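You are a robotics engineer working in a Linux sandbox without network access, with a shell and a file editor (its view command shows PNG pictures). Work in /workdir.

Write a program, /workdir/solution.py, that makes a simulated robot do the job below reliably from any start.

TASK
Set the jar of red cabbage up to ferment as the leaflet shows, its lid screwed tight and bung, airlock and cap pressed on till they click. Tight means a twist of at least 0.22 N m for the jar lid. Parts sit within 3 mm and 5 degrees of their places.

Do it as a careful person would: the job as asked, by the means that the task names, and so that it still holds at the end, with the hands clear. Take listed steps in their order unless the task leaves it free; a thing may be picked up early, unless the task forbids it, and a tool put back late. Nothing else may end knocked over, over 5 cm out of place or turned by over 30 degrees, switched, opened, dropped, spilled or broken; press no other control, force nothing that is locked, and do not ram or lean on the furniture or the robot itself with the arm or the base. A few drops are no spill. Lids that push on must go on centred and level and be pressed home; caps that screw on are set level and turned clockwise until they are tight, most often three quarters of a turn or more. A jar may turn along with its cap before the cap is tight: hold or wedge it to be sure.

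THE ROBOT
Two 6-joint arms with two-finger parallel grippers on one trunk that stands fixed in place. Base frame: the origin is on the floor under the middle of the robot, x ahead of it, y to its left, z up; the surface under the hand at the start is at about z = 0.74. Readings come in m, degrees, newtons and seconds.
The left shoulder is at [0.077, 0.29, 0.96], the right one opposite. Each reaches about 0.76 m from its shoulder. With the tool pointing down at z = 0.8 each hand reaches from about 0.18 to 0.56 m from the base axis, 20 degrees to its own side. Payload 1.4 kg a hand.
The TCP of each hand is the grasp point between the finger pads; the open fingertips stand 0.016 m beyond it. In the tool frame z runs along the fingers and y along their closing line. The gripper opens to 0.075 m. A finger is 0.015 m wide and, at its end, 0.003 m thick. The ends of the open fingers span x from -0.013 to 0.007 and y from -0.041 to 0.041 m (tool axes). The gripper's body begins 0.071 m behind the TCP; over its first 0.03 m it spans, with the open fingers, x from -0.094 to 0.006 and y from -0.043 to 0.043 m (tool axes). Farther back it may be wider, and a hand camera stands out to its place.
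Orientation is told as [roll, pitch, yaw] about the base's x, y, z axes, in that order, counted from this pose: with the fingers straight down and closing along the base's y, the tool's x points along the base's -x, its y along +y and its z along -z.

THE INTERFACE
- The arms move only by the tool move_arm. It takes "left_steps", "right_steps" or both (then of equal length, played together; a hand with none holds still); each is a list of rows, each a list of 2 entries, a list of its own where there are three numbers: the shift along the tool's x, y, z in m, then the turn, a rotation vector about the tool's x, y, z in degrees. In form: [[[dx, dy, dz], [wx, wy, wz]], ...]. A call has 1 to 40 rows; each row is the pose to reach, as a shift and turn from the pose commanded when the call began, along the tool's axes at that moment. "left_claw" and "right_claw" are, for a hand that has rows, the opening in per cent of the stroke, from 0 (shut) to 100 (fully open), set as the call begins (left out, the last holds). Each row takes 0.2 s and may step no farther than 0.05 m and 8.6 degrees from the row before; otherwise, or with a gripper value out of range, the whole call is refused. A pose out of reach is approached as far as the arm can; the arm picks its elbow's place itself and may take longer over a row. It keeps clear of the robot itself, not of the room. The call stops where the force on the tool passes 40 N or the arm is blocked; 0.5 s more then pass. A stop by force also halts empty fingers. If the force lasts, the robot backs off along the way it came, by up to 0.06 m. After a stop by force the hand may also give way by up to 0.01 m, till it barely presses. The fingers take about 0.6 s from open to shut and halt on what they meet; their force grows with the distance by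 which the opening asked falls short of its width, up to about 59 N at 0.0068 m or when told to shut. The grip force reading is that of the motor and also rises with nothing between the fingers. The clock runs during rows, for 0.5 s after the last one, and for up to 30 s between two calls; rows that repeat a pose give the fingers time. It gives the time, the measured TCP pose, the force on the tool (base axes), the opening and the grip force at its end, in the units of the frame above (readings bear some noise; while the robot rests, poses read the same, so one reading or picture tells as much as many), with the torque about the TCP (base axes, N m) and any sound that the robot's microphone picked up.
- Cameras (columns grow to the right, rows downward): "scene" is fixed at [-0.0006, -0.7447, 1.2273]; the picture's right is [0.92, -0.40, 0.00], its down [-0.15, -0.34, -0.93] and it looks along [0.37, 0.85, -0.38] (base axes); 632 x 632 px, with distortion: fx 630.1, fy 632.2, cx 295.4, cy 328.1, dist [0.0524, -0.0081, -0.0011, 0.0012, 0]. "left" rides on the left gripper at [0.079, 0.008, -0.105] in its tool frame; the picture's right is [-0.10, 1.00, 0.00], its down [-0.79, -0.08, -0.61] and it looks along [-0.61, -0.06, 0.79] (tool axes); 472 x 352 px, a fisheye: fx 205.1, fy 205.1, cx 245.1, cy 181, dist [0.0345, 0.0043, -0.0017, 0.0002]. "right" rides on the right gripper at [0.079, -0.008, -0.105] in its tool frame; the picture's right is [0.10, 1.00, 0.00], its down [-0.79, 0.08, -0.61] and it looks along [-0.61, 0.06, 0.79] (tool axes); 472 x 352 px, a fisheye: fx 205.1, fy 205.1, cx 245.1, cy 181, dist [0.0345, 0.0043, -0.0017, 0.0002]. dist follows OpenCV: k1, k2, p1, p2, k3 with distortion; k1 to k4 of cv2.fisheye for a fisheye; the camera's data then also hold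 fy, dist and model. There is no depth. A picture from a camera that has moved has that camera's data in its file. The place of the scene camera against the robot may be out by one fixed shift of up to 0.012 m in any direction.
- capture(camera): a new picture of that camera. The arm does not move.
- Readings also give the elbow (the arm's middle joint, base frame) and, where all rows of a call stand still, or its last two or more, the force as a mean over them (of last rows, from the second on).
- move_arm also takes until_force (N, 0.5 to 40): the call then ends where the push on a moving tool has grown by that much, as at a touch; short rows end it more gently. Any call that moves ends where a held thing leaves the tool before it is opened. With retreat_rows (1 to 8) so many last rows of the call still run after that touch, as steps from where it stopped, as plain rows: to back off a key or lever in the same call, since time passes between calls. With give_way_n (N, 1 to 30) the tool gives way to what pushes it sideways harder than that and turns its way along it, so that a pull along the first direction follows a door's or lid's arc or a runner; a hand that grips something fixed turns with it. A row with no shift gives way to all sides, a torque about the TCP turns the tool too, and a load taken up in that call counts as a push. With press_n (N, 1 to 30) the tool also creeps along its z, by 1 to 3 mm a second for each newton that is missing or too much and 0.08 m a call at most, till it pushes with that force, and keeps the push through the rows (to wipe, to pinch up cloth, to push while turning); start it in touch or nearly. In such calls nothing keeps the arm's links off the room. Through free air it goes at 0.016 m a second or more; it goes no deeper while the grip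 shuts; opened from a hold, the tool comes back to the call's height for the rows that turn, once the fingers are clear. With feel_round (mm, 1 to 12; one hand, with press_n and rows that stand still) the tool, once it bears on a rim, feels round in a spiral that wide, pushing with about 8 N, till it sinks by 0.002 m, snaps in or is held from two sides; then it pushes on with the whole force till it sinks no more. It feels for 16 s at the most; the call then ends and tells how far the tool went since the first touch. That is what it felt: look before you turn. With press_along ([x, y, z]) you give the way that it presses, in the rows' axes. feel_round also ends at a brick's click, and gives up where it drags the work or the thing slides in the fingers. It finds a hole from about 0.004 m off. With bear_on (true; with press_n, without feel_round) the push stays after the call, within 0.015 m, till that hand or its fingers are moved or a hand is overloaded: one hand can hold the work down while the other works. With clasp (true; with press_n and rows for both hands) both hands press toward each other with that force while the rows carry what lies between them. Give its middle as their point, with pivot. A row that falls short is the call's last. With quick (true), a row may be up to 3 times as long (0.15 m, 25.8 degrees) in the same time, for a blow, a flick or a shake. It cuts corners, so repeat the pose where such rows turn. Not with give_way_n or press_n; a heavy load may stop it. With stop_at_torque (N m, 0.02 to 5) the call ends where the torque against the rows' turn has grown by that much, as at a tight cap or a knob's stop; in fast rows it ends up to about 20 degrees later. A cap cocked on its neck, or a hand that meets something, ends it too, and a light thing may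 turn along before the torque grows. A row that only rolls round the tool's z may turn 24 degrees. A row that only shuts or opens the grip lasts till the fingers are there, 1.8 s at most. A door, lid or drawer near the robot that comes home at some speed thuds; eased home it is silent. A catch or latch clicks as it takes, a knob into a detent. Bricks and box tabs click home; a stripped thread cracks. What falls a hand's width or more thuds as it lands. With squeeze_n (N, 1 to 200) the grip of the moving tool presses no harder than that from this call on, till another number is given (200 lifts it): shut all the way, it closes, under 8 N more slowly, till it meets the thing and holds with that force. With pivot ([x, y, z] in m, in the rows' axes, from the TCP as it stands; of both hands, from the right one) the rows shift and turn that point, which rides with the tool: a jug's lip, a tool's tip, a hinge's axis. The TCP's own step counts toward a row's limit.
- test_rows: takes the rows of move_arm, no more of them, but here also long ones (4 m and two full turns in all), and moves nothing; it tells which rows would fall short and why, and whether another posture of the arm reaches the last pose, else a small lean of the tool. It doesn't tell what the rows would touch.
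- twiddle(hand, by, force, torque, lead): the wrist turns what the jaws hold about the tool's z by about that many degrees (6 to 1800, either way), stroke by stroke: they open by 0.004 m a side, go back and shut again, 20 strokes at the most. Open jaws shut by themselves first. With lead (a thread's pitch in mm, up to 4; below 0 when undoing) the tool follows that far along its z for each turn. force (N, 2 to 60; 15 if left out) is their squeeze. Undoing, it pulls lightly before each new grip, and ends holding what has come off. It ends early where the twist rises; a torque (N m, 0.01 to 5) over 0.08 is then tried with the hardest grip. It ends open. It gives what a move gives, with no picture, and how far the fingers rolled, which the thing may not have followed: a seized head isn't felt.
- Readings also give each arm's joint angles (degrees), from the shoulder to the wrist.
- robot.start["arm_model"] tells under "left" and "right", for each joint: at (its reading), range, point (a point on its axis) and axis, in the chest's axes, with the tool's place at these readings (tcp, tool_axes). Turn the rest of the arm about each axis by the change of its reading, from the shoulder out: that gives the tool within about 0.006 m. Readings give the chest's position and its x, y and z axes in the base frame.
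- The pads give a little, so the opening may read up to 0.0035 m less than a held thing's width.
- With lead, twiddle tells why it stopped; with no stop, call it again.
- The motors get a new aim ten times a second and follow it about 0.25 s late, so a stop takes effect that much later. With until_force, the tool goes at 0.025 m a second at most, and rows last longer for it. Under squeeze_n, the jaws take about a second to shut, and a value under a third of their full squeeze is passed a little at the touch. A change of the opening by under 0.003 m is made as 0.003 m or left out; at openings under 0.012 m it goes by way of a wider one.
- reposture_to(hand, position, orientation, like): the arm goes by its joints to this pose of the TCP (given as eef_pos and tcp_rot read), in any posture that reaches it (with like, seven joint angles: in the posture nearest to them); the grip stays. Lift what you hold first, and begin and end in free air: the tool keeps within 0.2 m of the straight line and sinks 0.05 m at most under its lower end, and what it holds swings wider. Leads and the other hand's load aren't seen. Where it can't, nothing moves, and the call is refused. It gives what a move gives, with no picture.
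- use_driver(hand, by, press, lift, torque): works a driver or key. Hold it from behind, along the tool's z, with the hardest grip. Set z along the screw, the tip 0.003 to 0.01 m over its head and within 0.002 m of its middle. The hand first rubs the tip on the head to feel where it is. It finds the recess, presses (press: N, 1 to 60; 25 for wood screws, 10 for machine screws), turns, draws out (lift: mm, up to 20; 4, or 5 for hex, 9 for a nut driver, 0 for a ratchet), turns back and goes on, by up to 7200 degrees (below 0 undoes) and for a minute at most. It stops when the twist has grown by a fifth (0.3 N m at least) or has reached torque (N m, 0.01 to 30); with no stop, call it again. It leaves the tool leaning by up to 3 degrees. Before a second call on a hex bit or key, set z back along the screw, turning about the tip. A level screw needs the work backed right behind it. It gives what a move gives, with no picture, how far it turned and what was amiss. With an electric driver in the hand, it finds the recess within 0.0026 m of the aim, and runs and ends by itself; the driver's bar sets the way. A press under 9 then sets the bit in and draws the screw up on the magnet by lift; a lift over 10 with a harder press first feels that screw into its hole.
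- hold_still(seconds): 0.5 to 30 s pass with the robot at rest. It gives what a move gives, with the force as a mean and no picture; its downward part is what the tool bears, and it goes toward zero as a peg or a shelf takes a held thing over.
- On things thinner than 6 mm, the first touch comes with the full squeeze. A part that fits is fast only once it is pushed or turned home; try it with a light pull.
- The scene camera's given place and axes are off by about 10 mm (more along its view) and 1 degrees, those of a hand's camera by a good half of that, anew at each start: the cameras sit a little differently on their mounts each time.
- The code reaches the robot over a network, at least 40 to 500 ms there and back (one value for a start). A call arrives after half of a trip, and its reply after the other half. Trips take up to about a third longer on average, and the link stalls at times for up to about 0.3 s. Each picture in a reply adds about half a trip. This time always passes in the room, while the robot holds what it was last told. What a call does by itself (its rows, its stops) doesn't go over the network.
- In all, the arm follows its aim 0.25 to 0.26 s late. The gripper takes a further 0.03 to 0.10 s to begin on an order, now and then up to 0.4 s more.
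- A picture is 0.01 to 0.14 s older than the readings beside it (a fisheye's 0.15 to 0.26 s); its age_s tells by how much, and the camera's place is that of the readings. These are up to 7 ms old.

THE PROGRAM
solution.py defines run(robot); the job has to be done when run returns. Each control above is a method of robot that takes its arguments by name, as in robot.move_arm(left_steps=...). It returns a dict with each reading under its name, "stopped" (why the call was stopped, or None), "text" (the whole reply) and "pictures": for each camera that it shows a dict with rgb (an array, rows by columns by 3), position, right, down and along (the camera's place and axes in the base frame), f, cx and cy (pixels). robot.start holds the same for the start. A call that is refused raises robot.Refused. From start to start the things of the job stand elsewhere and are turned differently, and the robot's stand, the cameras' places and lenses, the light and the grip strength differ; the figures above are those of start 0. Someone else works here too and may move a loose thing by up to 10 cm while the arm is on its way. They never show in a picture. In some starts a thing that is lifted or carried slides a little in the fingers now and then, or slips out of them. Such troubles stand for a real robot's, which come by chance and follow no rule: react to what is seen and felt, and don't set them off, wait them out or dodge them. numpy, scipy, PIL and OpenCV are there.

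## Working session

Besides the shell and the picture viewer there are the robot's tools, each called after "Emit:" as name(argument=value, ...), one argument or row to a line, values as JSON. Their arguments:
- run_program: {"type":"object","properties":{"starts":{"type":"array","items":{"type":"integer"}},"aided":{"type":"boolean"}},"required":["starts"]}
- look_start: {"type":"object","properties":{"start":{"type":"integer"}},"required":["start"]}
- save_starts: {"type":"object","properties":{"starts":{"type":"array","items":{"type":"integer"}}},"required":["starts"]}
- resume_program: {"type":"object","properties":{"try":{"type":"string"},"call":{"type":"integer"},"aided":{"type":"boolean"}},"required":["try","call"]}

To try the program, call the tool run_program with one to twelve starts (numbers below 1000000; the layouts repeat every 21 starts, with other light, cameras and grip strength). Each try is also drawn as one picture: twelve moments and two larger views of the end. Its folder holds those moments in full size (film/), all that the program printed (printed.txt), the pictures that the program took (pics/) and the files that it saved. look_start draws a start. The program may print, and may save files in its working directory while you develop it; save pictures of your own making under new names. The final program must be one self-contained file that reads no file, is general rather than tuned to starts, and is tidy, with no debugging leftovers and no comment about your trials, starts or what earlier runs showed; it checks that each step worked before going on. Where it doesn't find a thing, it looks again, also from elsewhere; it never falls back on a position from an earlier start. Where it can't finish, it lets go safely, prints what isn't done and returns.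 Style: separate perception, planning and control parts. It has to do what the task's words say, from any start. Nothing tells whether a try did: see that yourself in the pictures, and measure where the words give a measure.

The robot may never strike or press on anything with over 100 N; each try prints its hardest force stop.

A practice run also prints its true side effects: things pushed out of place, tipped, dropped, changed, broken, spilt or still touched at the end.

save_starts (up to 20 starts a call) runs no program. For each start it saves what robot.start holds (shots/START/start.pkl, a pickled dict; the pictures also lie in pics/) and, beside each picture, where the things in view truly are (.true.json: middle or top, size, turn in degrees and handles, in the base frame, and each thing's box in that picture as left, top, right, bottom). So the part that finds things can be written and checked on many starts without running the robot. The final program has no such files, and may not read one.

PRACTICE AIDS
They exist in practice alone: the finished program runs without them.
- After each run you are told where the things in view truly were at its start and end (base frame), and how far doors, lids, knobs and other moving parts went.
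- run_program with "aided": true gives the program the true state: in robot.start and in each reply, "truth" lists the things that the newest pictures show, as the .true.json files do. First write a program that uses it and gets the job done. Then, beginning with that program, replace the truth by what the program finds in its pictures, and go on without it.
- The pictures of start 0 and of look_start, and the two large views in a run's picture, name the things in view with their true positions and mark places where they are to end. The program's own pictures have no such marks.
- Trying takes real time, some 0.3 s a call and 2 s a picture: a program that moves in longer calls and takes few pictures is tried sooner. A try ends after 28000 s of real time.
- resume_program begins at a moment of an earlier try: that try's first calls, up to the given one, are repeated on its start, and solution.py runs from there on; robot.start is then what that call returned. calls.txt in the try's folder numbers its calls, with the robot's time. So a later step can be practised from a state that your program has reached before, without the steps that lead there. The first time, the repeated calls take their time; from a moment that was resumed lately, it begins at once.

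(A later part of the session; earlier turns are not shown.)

```bash
cd /workdir && cat src/40_control.py; sed -n 1,230p src/50_task.py
```

```text
# =============================================================================
# Control: moving, gripping and looking
# =============================================================================


class Trouble(Exception):
    """Something did not go as planned; the step may be tried anew."""


class Unreachable(Trouble):
    """An arm can't get somewhere, and hasn't set out."""

    def __init__(self, side, message):
        super().__init__(message)
        self.side = side


def read_pose(reply, side):
    R = Rotation.from_euler("xyz", reply[side + "_tcp_rot"], degrees=True).as_matrix()
    return pose(R @ FINGERS_DOWN, reply[side + "_eef_pos"])


def as_row(T):
    return [T[:3, 3].tolist(), (rot_vector(T[:3, :3]) / DEG).tolist()]


STILL = as_row(np.eye(4))

# How far each joint gives under a torque (rad per N m): in its motor, which is read, and beyond it.
MOTOR_GIVE = np.array([0.1, 0.1, 0.1, 4.0, 4.0, 5.0]) * DEG
LINK_GIVE = np.array([0.04, 0.05, 0.18, 0.4, 0.8, 0.5]) * DEG

# The arm counts as blocked once its command leads it by 0.1 m. A push that leans a little outward
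# bends the wrist less, so that more force is to be had within that lead.
LONGEST_LEAD = 0.093
PRESS_LEAN = 0.12


class Rig:
    """The robot's arms and cameras. The tool poses that it takes and gives are true ones, as estimated."""

    def __init__(self, robot, world):
        self.robot, self.world = robot, world
        self.opening = dict.fromkeys(SIDES, STROKE)
        self.white, self.sounds = {}, ""
        self._note(robot.start)
        self.aim = dict(self.read)
        self.given_mounts = {side: inverse(self.read[side]) @ View(robot.start["pictures"][side]).given_pose
                             for side in SIDES}

    def _note(self, reply):
        self.reply = reply
        self.sounds += str(reply.get("heard") or "")
        self.read = {side: read_pose(reply, side) for side in SIDES}
        self.q = {side: solve_joints(side, self.read[side]) for side in SIDES}

    def tool(self, side):
        return self.world.tool(side, self.q[side])

    def pose_of(self, name):
        return self.world.pose_of(name, self.q)

    def width(self, side):
        return self.reply[side + "_grip_width"]

    def force(self, side):
        return np.array(self.reply.get(side + "_mean force", self.reply[side + "_force"]))

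    def room(self, side, **options):
        return Room(self.world, side, max(self.opening[side], self.width(side)), self.q, **options)

    def moment_of(self, pictures):
        views = {camera: View(picture) for camera, picture in pictures.items()}
        for camera, view in views.items():
            white = view.table_colour()
            if white is not None:
                self.white[camera] = white
            view.balance(self.white.get(camera, np.array([200.0, 190.0, 165.0])))
        return Moment(dict(self.q), views)

    def capture(self, *cameras):
        return self.moment_of({camera: self.robot.capture(camera=camera)["pictures"][camera] for camera in cameras})

    def command(self, side, rows, opening=None, **options):
        """One call of move_arm."""
        if opening is not None:
            self.opening[side] = opening
            options[side + "_claw"] = float(np.clip(100 * opening / STROKE, 0, 100))
        try:
            self._note(self.robot.move_arm(**{side + "_steps": rows}, **options))
        except self.robot.Refused as refusal:
            raise Trouble(f"a move of the {side} arm was refused: {refusal}") from refusal
        if self.reply["stopped"]:
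            self.aim[side] = self.read[side]
            raise Trouble(f"the {side} arm was stopped: {self.reply['stopped']}")

    def lead(self, side, path, rest=2, opening=None):
        """Command rows of joint readings and rest at the last one, even if a load holds the arm back."""
        tools = forward(side, np.array(list(path) + [path[-1]] * rest))
        for chunk in np.array_split(tools, -(-len(tools) // 40)):
            self.command(side, [as_row(T) for T in inverse(self.aim[side]) @ chunk], opening)
            self.aim[side], opening = chunk[-1], None

    def way_to(self, side, goal):
        return list(joint_line(solve_joints(side, self.aim[side]), goal, 3 * DEG))

    def relax(self, side):
        """Stop pushing on anything."""
        self.lead(side, self.way_to(side, self.q[side]))

    def follow(self, side, path, **options):
        """Run through rows of joint readings in free air. Later moves make up for how the arm trails."""
        self.lead(side, path, **options)
        lag = twist_between(self.aim[side], self.read[side])
        self.aim[side] = nudged(self.aim[side], lag / 2 if length(lag[:3]) < 8 * MM else lag)
        if length(lag[:3]) > 0.03:
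            raise Trouble(f"the {side} arm didn't get where it should")

    def line(self, side, goal, step=0.012, **options):
        """Move the tool straight to a pose."""
        start = self.tool(side)
        twist = twist_between(start, goal)
        count = int(max(length(twist[:3]) / step, length(twist[3:]) / (3 * DEG))) + 1
        poses = np.array([nudged(start, twist * (i + 1) / count) for i in range(count)])
        self.follow(side, self.world.joints_for(side, poses), **options)

    def settle(self, side, goal, tolerance=0.6 * MM, point=GRASP_POINT):
        """Move to a pose close by, and again while friction leaves a point of the tool off sideways."""
        for _ in range(5):
            self.line(side, goal)
            if length((carry(self.tool(side), point) - carry(goal, point))[:2]) < tolerance:
                break

    def travel(self, side, goal, opening=None):
        """Go to joint readings by a way that is clear of the room."""
        room = self.room(side)
        room.opening = max(room.opening, opening or 0)
        corners = plan_path(room, self.q[side], goal, WIDE_BERTH) or plan_path(room, self.q[side], goal, NARROW_BERTH)
        if corners is None:
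            raise Unreachable(side, f"no clear way for the {side} arm")
        path = [self.q[side]]
        for corner in corners:
            tools = forward(side, joint_line(path[-1], corner, 1 * DEG))
            steps = np.array([twist_between(a, b) for a, b in zip(tools, tools[1:])] + [np.zeros(6)])
            fastest = max(length(steps[:, :3]).max() / 0.035, length(steps[:, 3:]).max() / (7 * DEG), 1 / 6)
            path += list(joint_line(path[-1], corner, 1 * DEG / fastest)) + [corner]
        self.follow(side, path[1:], opening=opening)

    def go(self, side, T, opening=None):
        self.travel(side, self.world.joints_for(side, T), opening)

    def park(self, side):
        if np.abs(self.q[side] - PARKED[side]).max() > 2 * DEG:
            self.travel(side, PARKED[side])

    def loaded_joints(self, side, T, point, force):
        """Joints to command so that a point of the tool at T exerts a force."""
        q = self.world.joints_for(side, T)
        return q + (MOTOR_GIVE + LINK_GIVE) * load_torques(side, q, point, force)

    def press(self, side, point, most, travel):
        """Push a point of the tool down, ever harder, till something snaps home.

        The soft joints are led ahead by what they will give. Ends unloaded; returns the force reached.
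        """
        start, idle = self.tool(side), self.force(side)
        way = PRESS_LEAN * outward(side, start) - UP
        torques = load_torques(side, self.q[side], point, way)
        give = load_torques(side, self.q[side], point, -UP) @ ((MOTOR_GIVE + LINK_GIVE) * torques)
        sunk, force, felt, trim = 0.0, 0.0, np.zeros(3), np.zeros(3)
        while not self.snapped() and felt[2] < most and force < most + 8 and sunk < travel:
            force += min(2.5, (3 * MM if force < 2 else 6 * MM) / max(give, 1e-4))
            goal = self.loaded_joints(side, shifted(start, -sunk * UP), point, force * way + trim)
            if length((forward(side, goal) - self.read[side])[:3, 3]) > LONGEST_LEAD:
                break
            try:
                self.lead(side, self.way_to(side, goal))
            except Trouble:
                break
            felt = self.force(side) - idle
            bent = LINK_GIVE * torques * np.clip(felt[2], 0, force)
            depth = (carry(start, point) - carry(self.world.tool(side, self.q[side] - bent), point))[2]
            force, sunk = max(force - (depth - sunk) / max(give, 5e-4), 0), depth
            aside = felt + felt[2] * way
            if felt[2] > 3 and length(aside) > 1:
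                trim = np.clip(trim + 0.4 * (aside - unit(aside)), -6, 6)
        self.lead(side, self.way_to(side, self.world.joints_for(side, shifted(start, -sunk * UP))))
        return felt[2]

    def snapped(self):
        return "snap" in self.sounds or "click" in self.sounds

    def shut(self, side, squeeze):
        self.command(side, [STILL] * 3, 0.0, squeeze_n=squeeze)
        return self.width(side)

    def open(self, side, opening):
        self.command(side, [STILL] * 2, opening)


# =============================================================================
# The task
# =============================================================================

# Poses to survey the table from, for the left arm: bearing and distance from its base, height, twist, tilt.
SURVEY_POSES = np.array([(-35, 0.22, 1.03, -30, 0), (-25, 0.30, 1.04, 0, 10), (-10, 0.40, 1.05, 35, 25),
                         (10, 0.28, 1.03, -40, 8), (30, 0.22, 1.03, 0, 5), (60, 0.30, 1.03, -30, 7),
                         (75, 0.28, 1.02, 10, 5)])
# What is added to them from one search to the next, so that each looks from elsewhere.
SURVEY_CHANGES = np.array([(0, 0, 0, 0, 0), (-8, 0.04, 0.01, 15, 8), (12, 0.06, 0.02, -20, 15),
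                           (-12, 0.0, -0.03, -25, 5)])

# What each part goes onto, and heights of its bottom over the table: where it first meets that,
# where it has surely gone in, where the hand must be able to take it, and where it ends.
Fit = namedtuple("Fit", "base entry inside lowest rest")
FITS = {
    "grid": Fit("jar", 0.150, 0.140, 0.100, 0.100),
    "weight 1": Fit("grid", 0.146, 0.136, 0.134, 0.104),
    "weight 2": Fit("grid", 0.146, 0.136, 0.134, 0.120),
    "lid": Fit("jar", 0.150, 0.1465, 0.1385, 0.1385),
    "bung": Fit("lid", 0.1715, 0.1685, 0.157, 0.157),
    "airlock": Fit("bung", 0.187, 0.181, 0.165, 0.165),
    "float": Fit("airlock", 0.245, 0.235, 0.230, 0.198),
    "cap": Fit("airlock", 0.245, 0.241, 0.232, 0.232),
}
PUSH_FITS, TIGHT_AT_ENTRY = ("bung", "airlock", "cap"), ("bung", "airlock")
STANDOFF = 0.022
# Where a part is aimed, ahead of and beside the middle of its base, one try after another till it goes in.
# Most are short of it, since the soft wrist lets a part slide ahead once it touches.
AIMS = MM * np.array([(-0.3, 0, 0), (-1.6, 0, 0), (-0.8, 1.7, 0), (-0.8, -1.7, 0), (1.4, 0, 0), (-3, 0, 0),
                      (0.9, 2, 0), (0.9, -2, 0)])
ATTEMPTS = 7
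TUG_FORCE, HARDEST_PUSH = 3, 32
THREAD_PITCH, THREAD_TURN = 0.004, 720 * DEG
CLOSING_TORQUE, TIGHT_TORQUE = 0.12, 0.37
LID_LIFT = 0.008


def survey_joints(side, bearing, distance, height, twist, tilt):
    bearing, twist = MIRROR[side] * bearing * DEG, MIRROR[side] * twist * DEG
    place = np.r_[ARM_BASE[side][:2] + distance * np.array([np.cos(bearing), np.sin(bearing)]), height]
    return solve_joints(side, pose(hand_rotation(bearing + twist, tilt * DEG), place))


def is_gripped(kind, width):
    return 0.75 * GRIPS[kind].width - 2 * MM < width < GRIPS[kind].width + 3 * MM


class Job:
    def __init__(self, robot):
        self.world = World()
        self.rig = Rig(robot, self.world)
        self.first = self.rig.moment_of({side: robot.start["pictures"][side] for side in SIDES})
        self.stack, self.fastened, self.lost, self.searched = ["jar"], set(), set(), set()
        self.cameras, self.searches, self.handicaps = SIDES, 0, Counter()

    # ---- looking

    def scan(self):
        """Pictures of the table from several poses of each free hand."""
        rig, moments = self.rig, []
        free = [side for side in SIDES if self.world.held_by(side) is None]
        for side in free[::-1][:len(free) - 1]:
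            rig.park(side)
        for side in free:
            for values in SURVEY_POSES + SURVEY_CHANGES[self.searches % len(SURVEY_CHANGES)]:
                q = survey_joints(side, *values)
                if joint_room(q) > 0 and rig.room(side).clearance(q)[0] > 0.02:
                    rig.travel(side, q, STROKE)
                    moments.append(rig.capture(side))
            rig.park(side)
        self.searches += 1
        return moments

    def survey(self):
        rig, world = self.rig, self.world
        moments = [self.first] + self.scan()
        for side in SIDES:
            views = [moment.views[side] for moment in moments if side in moment.views]
            world.mounts[side] = calibrate_mount(views, rig.width(side), rig.given_mounts[side])
        build_map(world, moments)
        self.locate(moments)

    def loose_things(self):
        """The things that should be standing or lying on the table."""
        taken = self.stack[1:] + [self.world.held_by(side) for side in SIDES]
        return [name for name in ("jar",) + PARTS if name not in taken]

    def inspect(self, name):
        """Pictures of a thing on the table from close by and from several sides."""
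        rig, thing, moments = self.rig, self.world.things[name], []
        for heading in np.array([-70, 0, 70]) * DEG:
            if plan := plan_close_view(self.world, middle_of(thing.kind, thing.pose), heading):
                side, hand = plan
                with suppress(Trouble):
                    rig.park(other_side(side))
                    rig.go(side, hand, STROKE)
                    moments.append(rig.capture(side))
                    self.world.aim_views(moments[-1])
        return moments

    def relocate(self, name, moments):
        """Put a loose thing where the pictures show it, if they do; returns whether they did."""
        world = self.world
        T = find_on_table(world, name, [view for moment in moments for view in moment.views.values()])
        if T is not None and name == "jar" and name in world.things:
            world.slide(self.stack, 10 * MM, (T - world.things[name].pose)[:3, 3] * [1, 1, 0])
        elif T is not None:
            world.put(name, T, spread_on_table(T, 10))
        return T is not None

    def locate(self, moments):
        """Find the loose things that are lost, or that these pictures don't show where they were thought to be."""
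        for name in self.loose_things():
            toppled = name in TOPPLING and name in self.lost
            if toppled or sum(moment.shows(name) for moment in moments) < 2:
                if self.relocate(name, moments) and name in TOPPLING:
                    moments = moments + self.inspect(name)
                    self.relocate(name, moments)
        self.world.observe(moments)
        self.lost = {name for name in self.loose_things() if not any(moment.shows(name) for moment in moments)}

    def find(self, name):
        """Search the table if anything has been lost from sight; this part and the jar have to turn up."""
        needed = {name, "jar"}
        if self.lost & needed or self.lost - self.searched:
            moments = self.scan()
            self.searched |= self.lost
            self.world.observe(moments)
            self.locate(moments)
        if self.lost & needed:
            raise Trouble(f"the {min(self.lost & needed)} can't be found")

    def seek_fallen(self, name):
        """Look on the table for a part that has been left on the jar and doesn't show there."""
        moments = self.scan()
        self.world.observe(moments)
        if self.relocate(name, moments):
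            self.stack.remove(name)
            self.lost.add(name)
            self.world.set_looks(name, self.world.things[name].kind)
            raise Trouble(f"the {name} has fallen off the jar")

    def look(self, *cameras):
        """Take pictures and refine the estimates, allowing for a slide of what the hands hold."""
        world = self.world
        moment = self.rig.capture(*(cameras or self.cameras))
        for side, view in moment.views.items():
            if name := world.held_by(side):
                world.follow_slide(name, view, GRIPS[world.things[name].kind].height)
        world.observe([moment])
        self.lost.update(name for name in self.loose_things()[1:] if moment.misses(name))
        return moment

    def sight(self, name, deviation, *cameras, share=0.45):
        """Look, and make sure that a thing is about where it was thought to be."""
        group = self.stack if name in self.stack else [name]
        self.world.slide(group, deviation)
        moment = self.look(*cameras)
        name = group[0]
        self.lost.discard(name)
        if any(moment.shows(member, share) for member in group):
            return
        doubtful = name not in self.searched and (name != "jar" or moment.misses(name))
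        if doubtful or self.world.has_moved(name, moment):
            self.lost.add(name)
            raise Trouble(f"the {name} isn't where it was")

    def post_observer(self, side, name):
        """Have the other hand's camera watch a part's place from the side, if it can."""
        rig, other, fit = self.rig, other_side(side), FITS[name]
        rig.opening[other] = STROKE
        view = plan_view(rig.room(other), self.seat(name, fit.entry)[:3, 3],
                         heading_of(rig.tool(side)[:3, 1]) + np.pi / 2, 0 if name in PARTS[4:] else fit.entry)
        self.cameras = (side,)
        if view is not None:
            with suppress(Unreachable):
                rig.go(other, view, STROKE)
                self.cameras = SIDES

    # ---- picking up

    def seat(self, name, height, base=None):
        """Pose of a part at this height over the middle of what it goes onto, or of another base."""
        base = self.world.things[base or FITS[name].base]
        return standing(carry(base.pose, UP * height_of(base.kind)), TABLE_Z + height)

    def lifts(self, name):
        fit = FITS[name]
        return np.linspace(0, fit.entry + STANDOFF - fit.lowest, 3)

    def close_in(self, name, side, hand, opening):
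        """Bring a hand down to its pose at a thing, by sight."""
        rig, thing = self.rig, self.world.things[name]
        hold = inverse(thing.pose) @ hand
        lift = UP * pick_lift(thing.kind, thing.pose)
        rig.park(other_side(side))
        rig.go(side, shifted(hand, lift), opening)
        self.sight(name, 4 * MM, side, share=0.7 if name in SLENDER else 0.45)
        if joint_room(self.world.joints_for(side, thing.pose @ hold)) < -2 * DEG:
            raise Unreachable(side, f"the {name} is harder to reach than it seemed")
        rig.line(side, shifted(thing.pose @ hold, lift / 3))
        self.sight(name, 0.0, side, share=0.3)
        self.searched.discard(name)
        rig.settle(side, thing.pose @ hold, 1.2 * MM)

    def grasp(self, name, side, hand):
        thing = self.world.things[name]
        grip = GRIPS[thing.kind]
        self.close_in(name, side, hand, open_width(thing.kind, thing.pose))
        if not is_gripped(thing.kind, self.rig.shut(side, grip.squeeze)):
            raise Trouble(f"the fingers missed the {name}")
        if name in self.stack:
            self.stack.remove(name)
        else:
            thing.resting = thing.pose
        self.world.grip(name, side, self.rig.q, grip.height)

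    def tug(self, name):
        """Pull a thing over the table to where it can be gripped."""
        rig, world, thing = self.rig, self.world, self.world.things[name]
        plan = plan_tug(world, name)
        if plan is None:
            raise Trouble(f"the {name} is out of reach")
        side, hand, opening, twist = plan
        self.close_in(name, side, hand, opening)
        hand, force = rig.tool(side), np.zeros(3)
        if opening:
            rig.shut(side, TUG_FORCE)
        else:
```

```bash
cd /workdir && sed -n 230,600p src/50_task.py
```

```text
        else:
            hand, force = shifted(hand, -HOOK_GAP * UP), -TUG_FORCE * UP
        path = [nudged(hand, share * twist) for share in np.r_[np.zeros(4), np.linspace(0, 1, 20)]]
        rig.lead(side, [rig.loaded_joints(side, T, FINGERTIP, force) for T in path])
        rig.open(side, opening)
        world.put(name, path[-1] @ inverse(hand) @ thing.pose, spread_on_table(thing.pose, 10))
        rig.lead(side, rig.way_to(side, world.joints_for(side, shifted(path[-1], 0.04 * UP))))
        self.sight(name, 0.0, side)

    def take(self, name):
        """Get a part into a hand in such a way that it can be fitted."""
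        for _ in range(4):
            thing = self.world.things[name]
            plan = plan_pick(self.world, name, self.seat(name, FITS[name].lowest), self.lifts(name), self.handicaps)
            if plan is None:
                self.tug(name)
                continue
            lift = pick_lift(thing.kind, thing.pose)
            self.grasp(name, plan.side, plan.hand)
            self.withdraw(plan.side, lift)
            self.look(plan.side)
            if plan.relay is None:
                return
            self.put_down(name, plan.relay)
        raise Trouble(f"the {name} can't be gripped in a useful way")

    # ---- carrying and putting down

    def hand_for(self, name, seat):
        """Tool pose near the present one at which a held thing is on the seat."""
        now = self.rig.pose_of(name)
        return pose(swing(now[:3, 2], seat[:3, 2]) @ now[:3, :3], seat[:3, 3]) @ inverse(self.world.things[name].pose)

    def hover(self, name, seat, lifts):
        """The easiest tool pose that has a held thing over a seat by the last of the lifts; None if there is none."""
        thing = self.world.things[name]
        hand = plan_place(self.rig.room(thing.holder, laden=False), thing.pose, seat, lifts)
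        return None if hand is None else shifted(hand, UP * lifts[-1])

    def release(self, name, deviations, rest=None):
        thing = self.world.things[name]
        side = thing.holder
        self.world.let_go(name, self.rig.q, deviations, rest)
        self.rig.open(side, GRIPS[thing.kind].width + 2 * RELEASE_PLAY)

    def withdraw(self, side, height=0.04):
        self.rig.line(side, shifted(self.rig.tool(side), UP * height))

    def put_down(self, name, *wishes):
        """Put a held thing on the table: at a pose wished for, else where it was, else at any free place.

        A part that is laid on its side may tip as the fingers open, and so is looked at closely.
        """
        rig, thing = self.rig, self.world.things[name]
        side = thing.holder
        for spot in chain(wishes, [thing.resting], relay_spots(self.world, name, thing.resting)):
            if (hand := self.hover(name, spot, (0.004, 0.04))) is not None:
                break
        else:
            raise Trouble(f"there is no place for the {name}")
        rig.go(side, hand)
        self.look(side)
        rig.line(side, self.hand_for(name, shifted(spot, 5 * MM * UP)))
        rig.line(side, self.hand_for(name, shifted(spot, -1 * MM * UP)))
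        self.release(name, spread_on_table(spot, 3), spot)
        self.withdraw(side, pick_lift(thing.kind, spot))
        if name in TOPPLING and is_lying(spot):
            moments = self.inspect(name)
            self.relocate(name, moments)
            self.world.observe(moments)
        else:
            self.sight(name, 0.0, side)

    def over_seat(self, name):
        """Tool pose that has a held part over its place. If it is held too badly for that, it is put down."""
        hand = self.hover(name, self.seat(name, FITS[name].lowest), self.lifts(name))
        if hand is None:
            side = self.world.things[name].holder
            self.put_down(name)
            raise Unreachable(side, f"the {name} can't be fitted as it was held")
        return hand

    def bring(self, name):
        """Carry a part over the jar, stopping short of it to see that it is still there."""
        rig, side = self.rig, self.world.things[name].holder
        hand = self.over_seat(name)
        short = shifted(hand, 0.04 * UP - 0.07 * outward(side, hand))
        rig.go(side, short if np.isfinite(rig.room(side).strain(short)) else hand)
        self.sight("jar", 4 * MM, side)
        rig.go(side, self.over_seat(name))
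        self.post_observer(side, name)
        self.sight("jar", 2 * MM)

    # ---- fitting

    def offset(self, name, base=None):
        """Where the bottom of a part is: sideways from its place, and over the table."""
        return self.rig.pose_of(name)[:3, 3] - self.seat(name, 0, base)[:3, 3]

    def line_up(self, name, height, base, aim):
        """Hold a part upright at this height and off the middle of a base by aim, correcting by sight."""
        rig, thing = self.rig, self.world.things[name]
        for tolerance in np.linspace(0.7, 1.1, 5):
            goal = shifted(self.seat(name, height, base), aim)
            rig.settle(thing.holder, self.hand_for(name, goal), point=thing.pose[:3, 3])
            if thing.kind == "weight" and height < FITS[name].entry:
                self.world.slide(self.stack[1:], 1.5 * MM)
            self.look()
            tilt = angle_between(rig.pose_of(name)[:3, 2], UP)
            if length((self.offset(name, base) - aim)[:2]) < tolerance * MM and tilt < 1.2 * tolerance * DEG:
                break

    def is_in(self, name):
        """Look whether a held part has gone into its place all round."""
        self.look()
        offset, tilt = self.offset(name), angle_between(self.rig.pose_of(name)[:3, 2], UP)
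        high_side = offset[2] + SHAPES[self.world.things[name].kind][0][0] * max(tilt - 3 * DEG, 0)
        return length(offset[:2]) < 6 * MM and high_side < (FITS[name].entry + FITS[name].inside) / 2 + 0.3 * MM

    def enter(self, name):
        """Line a held part up over its place and lower it till it has gone in."""
        rig, fit, thing = self.rig, FITS[name], self.world.things[name]
        rig.sounds = ""
        for aim in AIMS @ rot_z(heading_of(rig.tool(thing.holder)[:3, 1]) - np.pi / 2).T:
            self.line_up(name, fit.entry + 4.5 * MM, fit.base, aim)
            goal = shifted(self.seat(name, fit.inside - 1.5 * MM), aim)
            rig.line(thing.holder, self.hand_for(name, goal), step=3 * MM)
            if self.is_in(name):
                return
            if name in TIGHT_AT_ENTRY:
                rig.press(thing.holder, thing.pose[:3, 3], 3, self.offset(name)[2] - fit.inside + 1 * MM)
                if self.is_in(name):
                    return
            self.withdraw(thing.holder, 6 * MM)
            self.world.loosen(name, IN_HAND_SPREAD, GRIPS[thing.kind].height)
        self.withdraw(thing.holder)
        self.put_down(name)
        raise Trouble(f"the {name} doesn't go in")

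    def lower(self, name):
        """Take a part that has gone in as far down as the fingers have room, and centre it there.

        A weight is centred in the jar, and so draws the grid there by its stem. As its hole has some play,
        the second weight is held a little to the far side of wherever the first has come to lie.
        """
        rig, world, fit = self.rig, self.world, FITS[name]
        thing = world.things[name]
        base = "jar" if thing.kind == "weight" else fit.base
        aim = np.zeros(3)
        if name == "weight 2":
            aim[:2] = -np.clip(0.5 * self.offset("weight 1", base)[:2], -0.7 * MM, 0.7 * MM)
        room = rig.room(thing.holder, laden=False)
        room.opening = GRIPS[thing.kind].width + 2 * RELEASE_PLAY
        heights = np.arange(max(self.offset(name)[2], fit.rest + 2 * MM), fit.rest + 1.5 * MM, -1 * MM)
        hands = np.array([self.hand_for(name, self.seat(name, height)) for height in heights])
        q = world.joints_for(thing.holder, hands)
        free = ((room.clearance(q) > 2 * MM) & (joint_room(q) > 0)) | (heights > fit.lowest - 1.5 * MM)
        lowest = np.cumprod(free).sum() - 1
        rig.line(thing.holder, hands[lowest], step=6 * MM)
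        self.line_up(name, heights[lowest], base, aim)

    def leave(self, name, height):
        """Let go of a part that stays on the jar at this height, and take the hand away."""
        world, fit = self.world, FITS[name]
        side = world.things[name].holder
        self.release(name, spread(1, 1, 1))
        world.attach(name, fit.base, height, spread(0.5, 1, 0.5))
        self.stack.append(name)
        self.withdraw(side, max(0.04, fit.entry - fit.lowest))

    def press_home(self, name):
        """Press a held part down till it clicks or the arm can do no more, and let go of it."""
        rig, thing, rest = self.rig, self.world.things[name], FITS[name].rest
        rig.shut(thing.holder, 40)
        force = rig.press(thing.holder, thing.pose[:3, 3], HARDEST_PUSH, self.offset(name)[2] - rest + 5 * MM)
        if not rig.snapped() and not self.is_in(name):
            raise Trouble(f"the {name} has slipped off its seat")
        if rig.snapped() or force >= HARDEST_PUSH:
            self.fastened.add(name)
        self.leave(name, rest if name in self.fastened else max(self.offset(name)[2], rest))

    def press_again(self, name):
        plan = plan_press(self.world, name)
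        if plan is None:
            raise Trouble(f"the {name} can't be gripped again")
        self.grasp(name, plan.side, plan.hand)
        self.rig.sounds = ""
        self.press_home(name)
        self.post_observer(plan.side, name)
        if name not in self.fastened:
            raise Trouble(f"the {name} didn't click")

    # ---- the lid

    def on_knob(self, heading, tilt, rise=0.0):
        lid = self.world.things["lid"].pose
        return standing(lid[:2, 3], lid[2, 3] + rise) @ hand_on("lid", heading, tilt)

    def turn_lid(self, stroke, torques):
        """One clockwise stroke, which adds its readings to torques. Returns whether the lid is tight.

        Once the twist rises, the hand bears down on the jar so that this doesn't turn along.
        """
        rig, (side, tilt, first, last) = self.rig, stroke
        heading, twist = first, 0.0

        def rise(heading):
            return THREAD_PITCH * (heading - first) / (2 * np.pi)

        while heading > last + 1 * DEG and twist < TIGHT_TORQUE:
            closing = twist > CLOSING_TORQUE
            sweep = min(heading - last, (15 if not closing else 3 if twist < 0.3 else 2) * DEG)
            path = [rig.loaded_joints(side, self.on_knob(a, tilt, rise(a)), GRASP_POINT, -UP * (12 if closing else 3))
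                    for a in np.linspace(heading, heading - sweep, 4)]
            rig.lead(side, rig.way_to(side, path[0]) + path[1:])
            heading -= sweep
            torques.append(rig.reply[side + "_ft_torque"][2])
            twist = min(torques[-1] - np.median(torques), np.inf if closing else TIGHT_TORQUE - 0.01)
        tight = twist >= TIGHT_TORQUE
        unloaded = self.on_knob(heading + 3 * DEG * tight, tilt, rise(heading))
        rig.lead(side, rig.way_to(side, self.world.joints_for(side, unloaded)))
        rig.open(side, KNOB_OPENING)
        self.world.slide(["lid"], 0.0, UP * rise(heading))
        return tight

    def screw_lid(self):
        rig, world = self.rig, self.world
        stroke = plan_stroke(world, self.seat("lid", FITS["lid"].rest))
        if stroke is None:
            raise Trouble("no hand can turn the lid")
        side, tilt, first, last = stroke
        rig.park(other_side(side))
        rig.go(side, self.on_knob(first, tilt, 0.03), KNOB_OPENING)
        self.sight("lid", 4 * MM, side)
        rig.line(side, self.on_knob(first, tilt, LID_LIFT))
        torques = [0.0] * 3
        for _ in range(int(1.4 * THREAD_TURN / (first - last)) + 2):
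            world.loosen("lid", spread(0.1, 1.5, 0.1))
            self.sight("lid", 2 * MM, side)
            rig.settle(side, self.on_knob(first, tilt), 1.2 * MM)
            if not is_gripped("lid", rig.shut(side, GRIPS["lid"].squeeze)):
                raise Trouble("the fingers missed the lid's knob")
            if self.turn_lid(stroke, torques):
                self.fastened.add("lid")
                self.withdraw(side)
                return self.post_observer(side, "lid")
            self.withdraw(side, LID_LIFT)
            headings = np.linspace(last, first, int((first - last) / (6 * DEG)) + 2)
            rig.follow(side, world.joints_for(side, self.on_knob(headings, tilt, LID_LIFT)))
        raise Trouble("the lid doesn't get tight")

    # ---- the steps

    def check(self, name):
        """Make sure by eye that a part sits on the jar, low enough and level."""
        world, fit = self.world, FITS[name]
        if name == "float":
            world.set_looks(name, "sunk float")
        world.slide(self.stack, 2 * MM)
        if fit.base == "grid":
            world.slide(self.stack[1:], 2 * MM)
        world.attach(name, fit.base, fit.rest, spread(0.5 if name in self.fastened else 1.5, 3, 2))
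        seen = self.look().shows(name)
        high, tilt = self.offset(name)[2] - fit.rest, angle_between(world.things[name].pose[:3, 2], UP)
        if seen and (high > 3 * MM or tilt > 5 * DEG):
            self.fastened.discard(name)
            raise Trouble(f"the {name} sits {high / MM:.0f} mm high and {tilt / DEG:.0f} degrees askew")
        if not seen and name not in self.fastened:
            self.seek_fallen(name)
        world.attach(name, fit.base, fit.rest, spread(0.3 if name in self.fastened else 1.0, 0.5, 0.3))
        if name in ("weight 2", "float"):
            for hidden in ("grid", "weight 1", "weight 2", name):
                world.set_looks(hidden)

    def fit(self, name):
        """Do what is left to do for one part."""
        self.find(name)
        if name in self.stack and name not in self.fastened and not self.look().shows(name):
            self.seek_fallen(name)
        if name not in self.stack:
            if self.world.things[name].holder is None:
                self.take(name)
            self.bring(name)
            self.enter(name)
            if name in PUSH_FITS:
                self.press_home(name)
            elif name == "lid":
                self.leave(name, FITS[name].inside)
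            else:
                self.lower(name)
                self.leave(name, FITS[name].rest)
        if name == "lid" and name not in self.fastened:
            self.screw_lid()
        if name in PUSH_FITS and name not in self.fastened:
            self.press_again(name)
        self.check(name)

    def note_slip(self, name):
        """A part has left the fingers: right over its place it has probably dropped in, elsewhere it is lost."""
        if length(self.offset(name)[:2]) < 5 * MM:
            self.leave(name, FITS[name].inside)
        else:
            self.world.let_go(name, self.rig.q, spread(1, 1, 1), standing((0, 0)))
            self.lost.add(name)

    def recover(self):
        """Get both hands into free air, and note what they have lost."""
        rig, world = self.rig, self.world
        for side in SIDES:
            with suppress(Trouble):
                rig.relax(side)
                name = world.held_by(side)
                if name and not is_gripped(world.things[name].kind, rig.width(side)):
                    self.note_slip(name)
                if world.held_by(side) is None and rig.opening[side] == 0:
                    rig.open(side, min(rig.width(side) + 0.016, STROKE))
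                if rig.room(side).clearance(rig.q[side])[0] < 0.03:
                    self.withdraw(side, 0.05)

    def complete(self, name):
        self.searched, self.handicaps = set(), Counter()
        for _ in range(ATTEMPTS):
            try:
                return self.fit(name)
            except Trouble as trouble:
                print(f"Fitting the {name}: {trouble}.")
                if isinstance(trouble, Unreachable):
                    self.handicaps[trouble.side] += 0.7
                self.recover()
        raise Trouble(f"the {name} could not be fitted")

    def finish(self):
        """Put down what the hands still hold and take them away from the work."""
        for side in SIDES * 3:
            try:
                if name := self.world.held_by(side):
                    self.put_down(name)
                self.rig.park(side)
            except Trouble:
                self.recover()


def run(robot):
    job, left = Job(robot), list(PARTS)
    try:
        job.survey()
        while left:
            job.complete(left[0])
            left.pop(0)
    except Exception as trouble:
        print(f"Giving up ({trouble}). Not fitted: {', '.join(left)}.")
    job.finish()
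```

```bash
cd /workdir && cat dev/replay.py dev/replay2.py dev/t_cap.py; cat dev/harness.py; cat dev/full.py
```

```text
"""Replay the estimator over a run's pictures; report errors of held/checked things against their base."""
import sys,pickle,os
os.environ['OMP_NUM_THREADS']='1';os.environ['OPENBLAS_NUM_THREADS']='1'
sys.path.insert(0,'/workdir/dev')
from ov import *
import sol
cv2.setNumThreads(1)
NM={'pickle weight':'weight','jar lid':'lid','rubber bung':'bung','airlock float':'float','airlock cap':'cap','pickling jar':'jar','pressing grid':'grid','airlock':'airlock','airlock stand':'stand'}
def build(log,d):
    views={}
    for k,c in enumerate(d['cams'][::-1]):
        v=View(log[d['n']-k][2]['pictures'][c] if d['n'] else log[0][2]['pictures'][c]);v.balance(d['white'].get(c,np.array([200.,190,165])));views[c]=v
    m=Moment(d['q'],{c:views[c] for c in d['cams']});m.n=d['n'];return m
def truth_of(truth,w,q,name):
    k=w.things[name].kind;m=middle_of(k,w.pose_of(name,q));c=[x for x in truth if NM.get(x['name'])==k]
    return min(c,key=lambda x:np.linalg.norm(np.array(x['centre'])-m)) if c else None
def replay(run,hook=None,policy=None):
    log=pickle.load(open(f'/workdir/runs/{run}/log.pkl','rb'));ev=pickle.load(open(f'/workdir/runs/{run}/events.pkl','rb'))
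    st=pickle.load(open(f'/workdir/runs/{run}/state_survey.pkl','rb'));w=world_from(st['world'])
    n0=int([l for l in open(f'/workdir/runs/{run}/trace.txt') if l.startswith('== checkpoint survey')][0].split()[-1])
    out=[];last=None;skip=False
    for name,n,a in ev:
        if n<=n0: continue
        if name=='observe':
            if not a or (last==n and len(a)==1): continue
            last=n;ms=[build(log,d) for d in a]
            for c,v in ms[0].views.items():
                nm=w.held_by(c)
                if nm and len(ms)==1:
                    h=GRIPS[w.things[nm].kind].height;T0=w.things[nm].pose;w.follow_slide(nm,v,h);T1=w.things[nm].pose
                    if T1 is not T0 and SLID[0]: print('   slid',run,n,nm,(carry(T1,UP*h)-carry(T0,UP*h))*1000,round(twist_between(T0,T1)[4]/DEG))
            w.observe(ms)
            if len(ms)==1:
                truth=sum((log[n-k][2].get('truth',[]) for k in range(len(ms[0].views))),[])
                if hook: hook(w,ms[0],truth,out)
        elif name=='put' and len(a[0])>3: continue
        elif name=='loosen' and w.things[a[0][0]].holder and run<'022': continue
        elif policy and policy(w,name,a[0],n): continue
        else: getattr(w,name)(*a[0],**a[1])
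    return out
def errors(w,m,truth,out):
    for name,t in w.things.items():
        if not t.holder or len(m.views)<2: continue
        base=FITS[name].base;a,b=truth_of(truth,w,m.q,name),truth_of(truth,w,m.q,base)
        if a is None or b is None: continue
        T=w.pose_of(name,m.q);est=middle_of(t.kind,T)-middle_of(w.things[base].kind,w.things[base].pose);tr=np.array(a['centre'])-np.array(b['centre'])
        if length(tr[:2])>0.01: continue
        e=(est-tr)*1000;e[2]=(middle_of(t.kind,T)[2]-a['centre'][2])*1000
        f=unit(w.tool(t.holder,m.q[t.holder])[:3,0]*[-1,-1,0]);out.append((m.n,name,e[:2]@f[:2],np.cross(f,e)[2],e[2],angle_between(T[:3,2],UP)/DEG,a['tilt']))
def summary(res):
    from collections import defaultdict
    by=defaultdict(list)
    for run,out in res.items():
        per=defaultdict(list)
        for o in out: per[o[1]].append(o[2:])
        for k,v in per.items(): by[k.split()[0]].append(np.r_[np.mean(v[-3:],0)[:3],np.mean([abs(x[3]-x[4]) for x in v[-3:]])])
    tot=[]
    for k,v in by.items():
        v=np.array(v);r=np.hypot(v[:,0],v[:,1]);tot+=list(r)
        print('%-8s n%2d fwd %+.2f±%.2f side %+.2f±%.2f z %+.2f±%.2f tilt %.1f max %.1f | rms %.2f max %.2f'%(k,len(v),v[:,0].mean(),v[:,0].std(),v[:,1].mean(),v[:,1].std(),v[:,2].mean(),v[:,2].std(),v[:,3].mean(),v[:,3].max(),np.sqrt((r**2).mean()),r.max()))
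    print('all rms %.3f'%np.sqrt(np.mean(np.square(tot))))
def one(run): return replay(run,errors,POLICY[0])
POLICY=[None];SLID=['-s' in sys.argv]
def bench(runs,policy=None,show=False):
    from multiprocessing import Pool
    POLICY[0]=policy
    with Pool(min(len(runs),os.cpu_count())) as p: res=dict(zip(runs,p.map(one,runs,1)))
    if show:
        for r,out in res.items():
            for o in out: print(r,o[0],o[1],np.round(o[2:],1))
    summary(res);return res
if __name__=='__main__': bench([a for a in sys.argv[1:] if a[0]!='-'],show='-v' in sys.argv)
"""replay with joints from the readings (mode 1) or as logged (mode 0); the survey is redone"""
import sys;sys.path.insert(0,'/workdir/dev')
import replay as rp
from replay import *
import t_sv,glob,time
MODE=[1]
def qread(log,n):
    while log[n][0]=='capture': n-=1
    return {s:solve_joints(s,read_pose(log[n][2],s)) for s in SIDES}
_build=rp.build
def build2(log,d):
    m=_build(log,d)
    if MODE[0]: m.q=qread(log,d['n'])
    return m
rp.build=build2
_wf=rp.world_from
CUR=[None]
def wf(d):
    if not MODE[0]: return _wf(d)
    job,log=t_sv.survey('/workdir/runs/'+CUR[0]);w=job.world;o=_wf(d)
    if length(w.things['weight 1'].pose[:3,3]-o.things['weight 1'].pose[:3,3])>0.03:
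        w.things['weight 1'],w.things['weight 2']=w.things['weight 2'],w.things['weight 1'];w.slots['weight 1'],w.slots['weight 2']=w.slots['weight 2'],w.slots['weight 1']
    return w
rp.world_from=wf
def pol(w,name,a,n):
    if MODE[0] and name in('grip','let_go'):
        a=list(a);a[2 if name=='grip' else 1]=qread(LOG[0],n);getattr(w,name)(*a);return True
LOG=[None]
def one(run):
    CUR[0]=run;LOG[0]=pickle.load(open(f'/workdir/runs/{run}/log.pkl','rb'));PL=[]
    def hook(w,m,truth,out):
        errors(w,m,truth,out)
    return rp.replay(run,hook,pol)
RUNS=[d.split('/')[-1] for d in sorted(glob.glob('/workdir/runs/035_*')) if d[-2:] not in('83',)]
def bench(runs):
    from multiprocessing import Pool
    with Pool(2) as p: res=dict(zip(runs,p.map(one,runs,1)))
    summary(res);return res
if __name__=='__main__':
    for MODE[0] in (0,1):
        t=time.time();print('mode',MODE[0]);bench(RUNS);print(time.time()-t,flush=True)
import sys,time,glob,re;sys.path.insert(0,'/workdir/dev')
from t_rest import *
def cls(run,ns,ref,name='cap'):
    w,vs=views_of(run,ns,ref);res=[];mp=sol.match_patches
    def spy(k,T,p):
        r=mp(k,T,p);res.append((r[1],round(np.arccos(T[2,2])/DEG),round(heading_of(T[:2,2])/DEG)));return r
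    sol.match_patches=spy;T=find_on_table(w,name,vs);sol.match_patches=mp
    best={}
    for s,tl,y in sorted(res): best[tl]=round(float(s),2)
    opp=[round(float(s),2) for s,tl,y in res if T is not None and is_lying(T) and tl==90 and abs((y*DEG-heading_of(T[:2,2]))%(2*np.pi)-np.pi)<.1]
    return '%s %s %s'%(None if T is None else round(np.arccos(T[2,2])/DEG),[best.get(k) for k in(0,90,180)],opp or '')
if __name__=='__main__':
    print('upside',cls('037_start84',[33,35,37],40) if 0 else '')
    log,looks=load('037_start84');caps=[n for n,l in enumerate(log) if l[0]=='capture']
    print('upside far',cls('037_start84',[n for n in caps if n<31],40),'close',cls('037_start84',[n for n in caps if 31<n<38],40),'wheel',cls('037_start84',[55,57,60],63),cls('037_start84',[55],63),cls('037_start84',[57],63),cls('037_start84',[60],63))
    for d in sorted(glob.glob('/workdir/runs/03[56]_*')):
        run=d.split('/')[-1];t=open(d+'/trace.txt').read();log,looks=load(run)
        end=int(re.search(r'checkpoint survey (\d+)',t)[1]);far=[n for n in range(1,end+1) if log[n][0]=='capture']
        m=[x for x in re.finditer(r'-- grasp cap .*?#(\d+) capture',t,re.S)]
        if not m: continue
        n=int(m[-1 if run[-2:]!='84' else 0][1])
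        print(run,'far',cls(run,far,min(looks)),'close',cls(run,[n,n],n),flush=True)
# ---------------------------------------------------------------- dev harness
import pickle as _pk, sys as _sys, traceback as _tb, time as _time
np.set_printoptions(precision=1,suppress=True,linewidth=200)
_NM={'pickle weight':'weight','jar lid':'lid','rubber bung':'bung','airlock float':'float','airlock cap':'cap','pickling jar':'jar','pressing grid':'grid','airlock':'airlock','airlock stand':'stand','leaflet':'leaflet'}
class Spy:
    def __init__(s,robot):
        s._r=robot;s.start=robot.start;s.Refused=robot.Refused;s.n=0;s.log=[('start',{},robot.start)];s.f=open('trace.txt','w');s.truth=robot.start.get('truth');s.looks=[];s.events=[]
    def say(s,*a):
        print(*a,file=s.f,flush=True)
    def __getattr__(s,name):
        fn=getattr(s._r,name)
        def call(**kw):
            r=fn(**kw);s.n+=1;s.log.append((name,kw,r));s.truth=r.get('truth',s.truth)
            if name=='capture': s.say('#%d capture %s'%(s.n,kw['camera']));return r
            sd='left' if 'left_steps' in kw or kw.get('hand')=='left' else 'right'
            rows=kw.get(sd+'_steps');o={k:(np.round(v,2).tolist() if not isinstance(v,str) else v) for k,v in kw.items() if not k.endswith('_steps')}
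            extra={k:v for k,v in r.items() if not k.startswith(('left','right','chest')) and k not in('t','text','pictures','truth','stopped')}
            s.say('#%d t%.0f %s %s n%d d%s %s -> p%s F%s M%s w%.1f g%.0f %s %s'%(s.n,r['t'],name[:4],sd[0],len(rows or []),np.array(rows[-1][0])*1000 if rows else '',o or '',np.array(r[sd+'_eef_pos'])*1000,np.array(r.get(sd+'_mean force',r[sd+'_force'])),r[sd+'_ft_torque'],r[sd+'_grip_width']*1000,r[sd+'_grasp_force'],'STOP '+str(r['stopped']) if r['stopped'] else '',extra or ''))
            return r
        return call
    def close(s):
        _pk.dump(s.log,open('log.pkl','wb'));_pk.dump(s.looks,open('looks.pkl','wb'));_pk.dump(s.events,open('events.pkl','wb'))
def state_of(job):
    w=job.world
    d={k:v for k,v in w.__dict__.items() if k!='things'}
    d['things']={n:dict(t.__dict__) for n,t in w.things.items()}
    return _pk.loads(_pk.dumps(dict(world=d,rig={k:v for k,v in job.rig.__dict__.items() if k in('opening','white','given_mounts')},job={k:v for k,v in job.__dict__.items() if k not in('world','rig','first','spy')})))
def world_from(d,w=None):
    w=w or World();w.__dict__.update(_pk.loads(_pk.dumps(d)));th=w.things;w.things={}
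    for n,x in th.items():
        t=Thing(x['kind'],x['pose']);t.__dict__.update(x);w.things[n]=t
    return w
def checkpoint(job,tag):
    _pk.dump(state_of(job),open('state_%s.pkl'%tag,'wb'));job.spy.say('== checkpoint',tag,job.spy.n)
def restore(robot,path):
    st=_pk.load(open('/workdir/runs/'+path,'rb'));spy=Spy(robot)
    pics=_pk.load(open('/workdir/shots/0/start.pkl','rb'))['pictures']
    spy.start=dict(robot.start,pictures=pics)
    job=Job(spy);job.spy=spy;job.lost=set();job.searched=set();world_from(st['world'],job.world);job.rig.__dict__.update(st['rig']);job.__dict__.update(st['job']);job.rig._note(robot.start);job.rig.aim=dict(job.rig.read)
    return job
def fresh(robot):
    spy=Spy(robot);job=Job(spy);job.spy=spy;return job
def true_of(job,name):
    if not job.spy.truth or name not in job.world.things: return None
    k=job.world.things[name].kind;m=middle_of(k,job.rig.pose_of(name))
    c=[x for x in job.spy.truth if _NM.get(x['name'])==k]
    return min(c,key=lambda x:np.linalg.norm(np.array(x['centre'])-m)) if c else None
def compare(job,name,ref='jar'):
    a,b=true_of(job,name),true_of(job,ref)
    if a is None or b is None: return name+' no truth'
    T=job.rig.pose_of(name);est=(middle_of(job.world.things[name].kind,T)-job.rig.pose_of(ref)[:3,3])*1000
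    tr=(np.array(a['centre'])-np.r_[b['centre'][:2],b['foot_top_z'][0]])*1000
    return '%s true%s tilt%s est%s tilt%.1f err%s'%(name,tr,a['tilt'],est,angle_between(T[:3,2],UP)/DEG,est-tr)
World.doubt=lambda self,name: np.sqrt(np.diag(self.covariance)[self.slots[name]])
_DEPTH=[0]
def _wrap(name):
    fn=getattr(World,name)
    def f(self,*a,**k):
        job=_JOB[0]
        if job is not None and not _DEPTH[0]: job.spy.events.append((name,job.spy.n,_pk.loads(_pk.dumps((a,k)))))
        _DEPTH[0]+=1
        try: return fn(self,*a,**k)
        finally: _DEPTH[0]-=1
    setattr(World,name,f)
for _n in('put','loosen','grip','let_go','attach','slide','set_looks'): _wrap(_n)
_capture=Rig.capture
def _spy_capture(self,*c):
    m=_capture(self,*c);m.n=self.robot.n;m.white=dict(self.white);return m
Rig.capture=_spy_capture
_observe=World.observe
def _spy_observe(self,moments,*a,**k):
    job=_JOB[0]
    if job is not None: job.spy.events.append(('observe',job.spy.n,[dict(n=getattr(m,'n',0),q=m.q,cams=list(m.views),white=getattr(m,'white',dict(job.rig.white))) for m in moments]))
    if job is None or len(moments)>1: return _observe(self,moments,*a,**k)
    before=state_of(job)['world'];r=_observe(self,moments,*a,**k);m=moments[0]
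    job.spy.looks.append(dict(n=job.spy.n,q=m.q,cams=list(m.views),white=dict(job.rig.white),before=before,after=state_of(job)['world']))
    job.spy.say('   seen',' '.join('%s.%s:%d/%d'%(c[0],n.replace('weight ','w') if k!='cabbage' else 'cab',v[1],v[0]) for (c,n,k),v in m.counts.items() if v[0]>15))
    for n,t in self.things.items():
        if t.holder: job.spy.say('   held',compare(job,n),'inhand',carry(t.pose,UP*GRIPS[t.kind].height)*1000,'sd',self.doubt(n)[:3]*1000)
    if _sys._getframe(2).f_code.co_name=='check': job.spy.say('   check',compare(job,job.stack[-1]),m.shares(job.stack[-1]))
    return r
World.observe=_spy_observe
def _tell(cls,name):
    fn=getattr(cls,name)
    def f(self,*a,**k):
        if _JOB[0] is not None: _JOB[0].spy.say('--',name,*[x for x in a if isinstance(x,str)])
        return fn(self,*a,**k)
    setattr(cls,name,f)
for _n in('scan','tug','put_down','press_again','grasp','bring','enter','press_home','screw_lid','recover'): _tell(Job,_n)
_tell(World,'has_moved')
_fs=World.follow_slide
def _spy_fs(self,name,view,height):
    a=self.things[name].pose;_DEPTH[0]+=1
    try: _fs(self,name,view,height)
    finally: _DEPTH[0]-=1
    b=self.things[name].pose
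    if a is not b and _JOB[0] is not None: _JOB[0].spy.say('   slid',(carry(b,UP*height)-carry(a,UP*height))*1000,twist_between(a,b)[4]/DEG)
World.follow_slide=_spy_fs
_JOB=[None]
def guarded(job,fn):
    _JOB[0]=job
    try: fn(job)
    except Trouble as t: print('GAVE UP',t);job.finish()
    except Exception: _tb.print_exc(limit=-3,file=_sys.stdout)
    finally: job.spy.close()

_print=print
def print(*a,**k):
    _print(*a,**k)
    if _JOB[0] is not None and 'file' not in k: _JOB[0].spy.say('!!',*a)
def steps(job):
    job.survey();job.spy.say('lost',job.lost);checkpoint(job,'survey')
    for name in PARTS:
        job.spy.say('=====',name)
        job.complete(name);job.spy.say('=====',compare(job,name));checkpoint(job,name.replace(' ',''))
    job.finish()
def run(robot): guarded(fresh(robot),steps)
```

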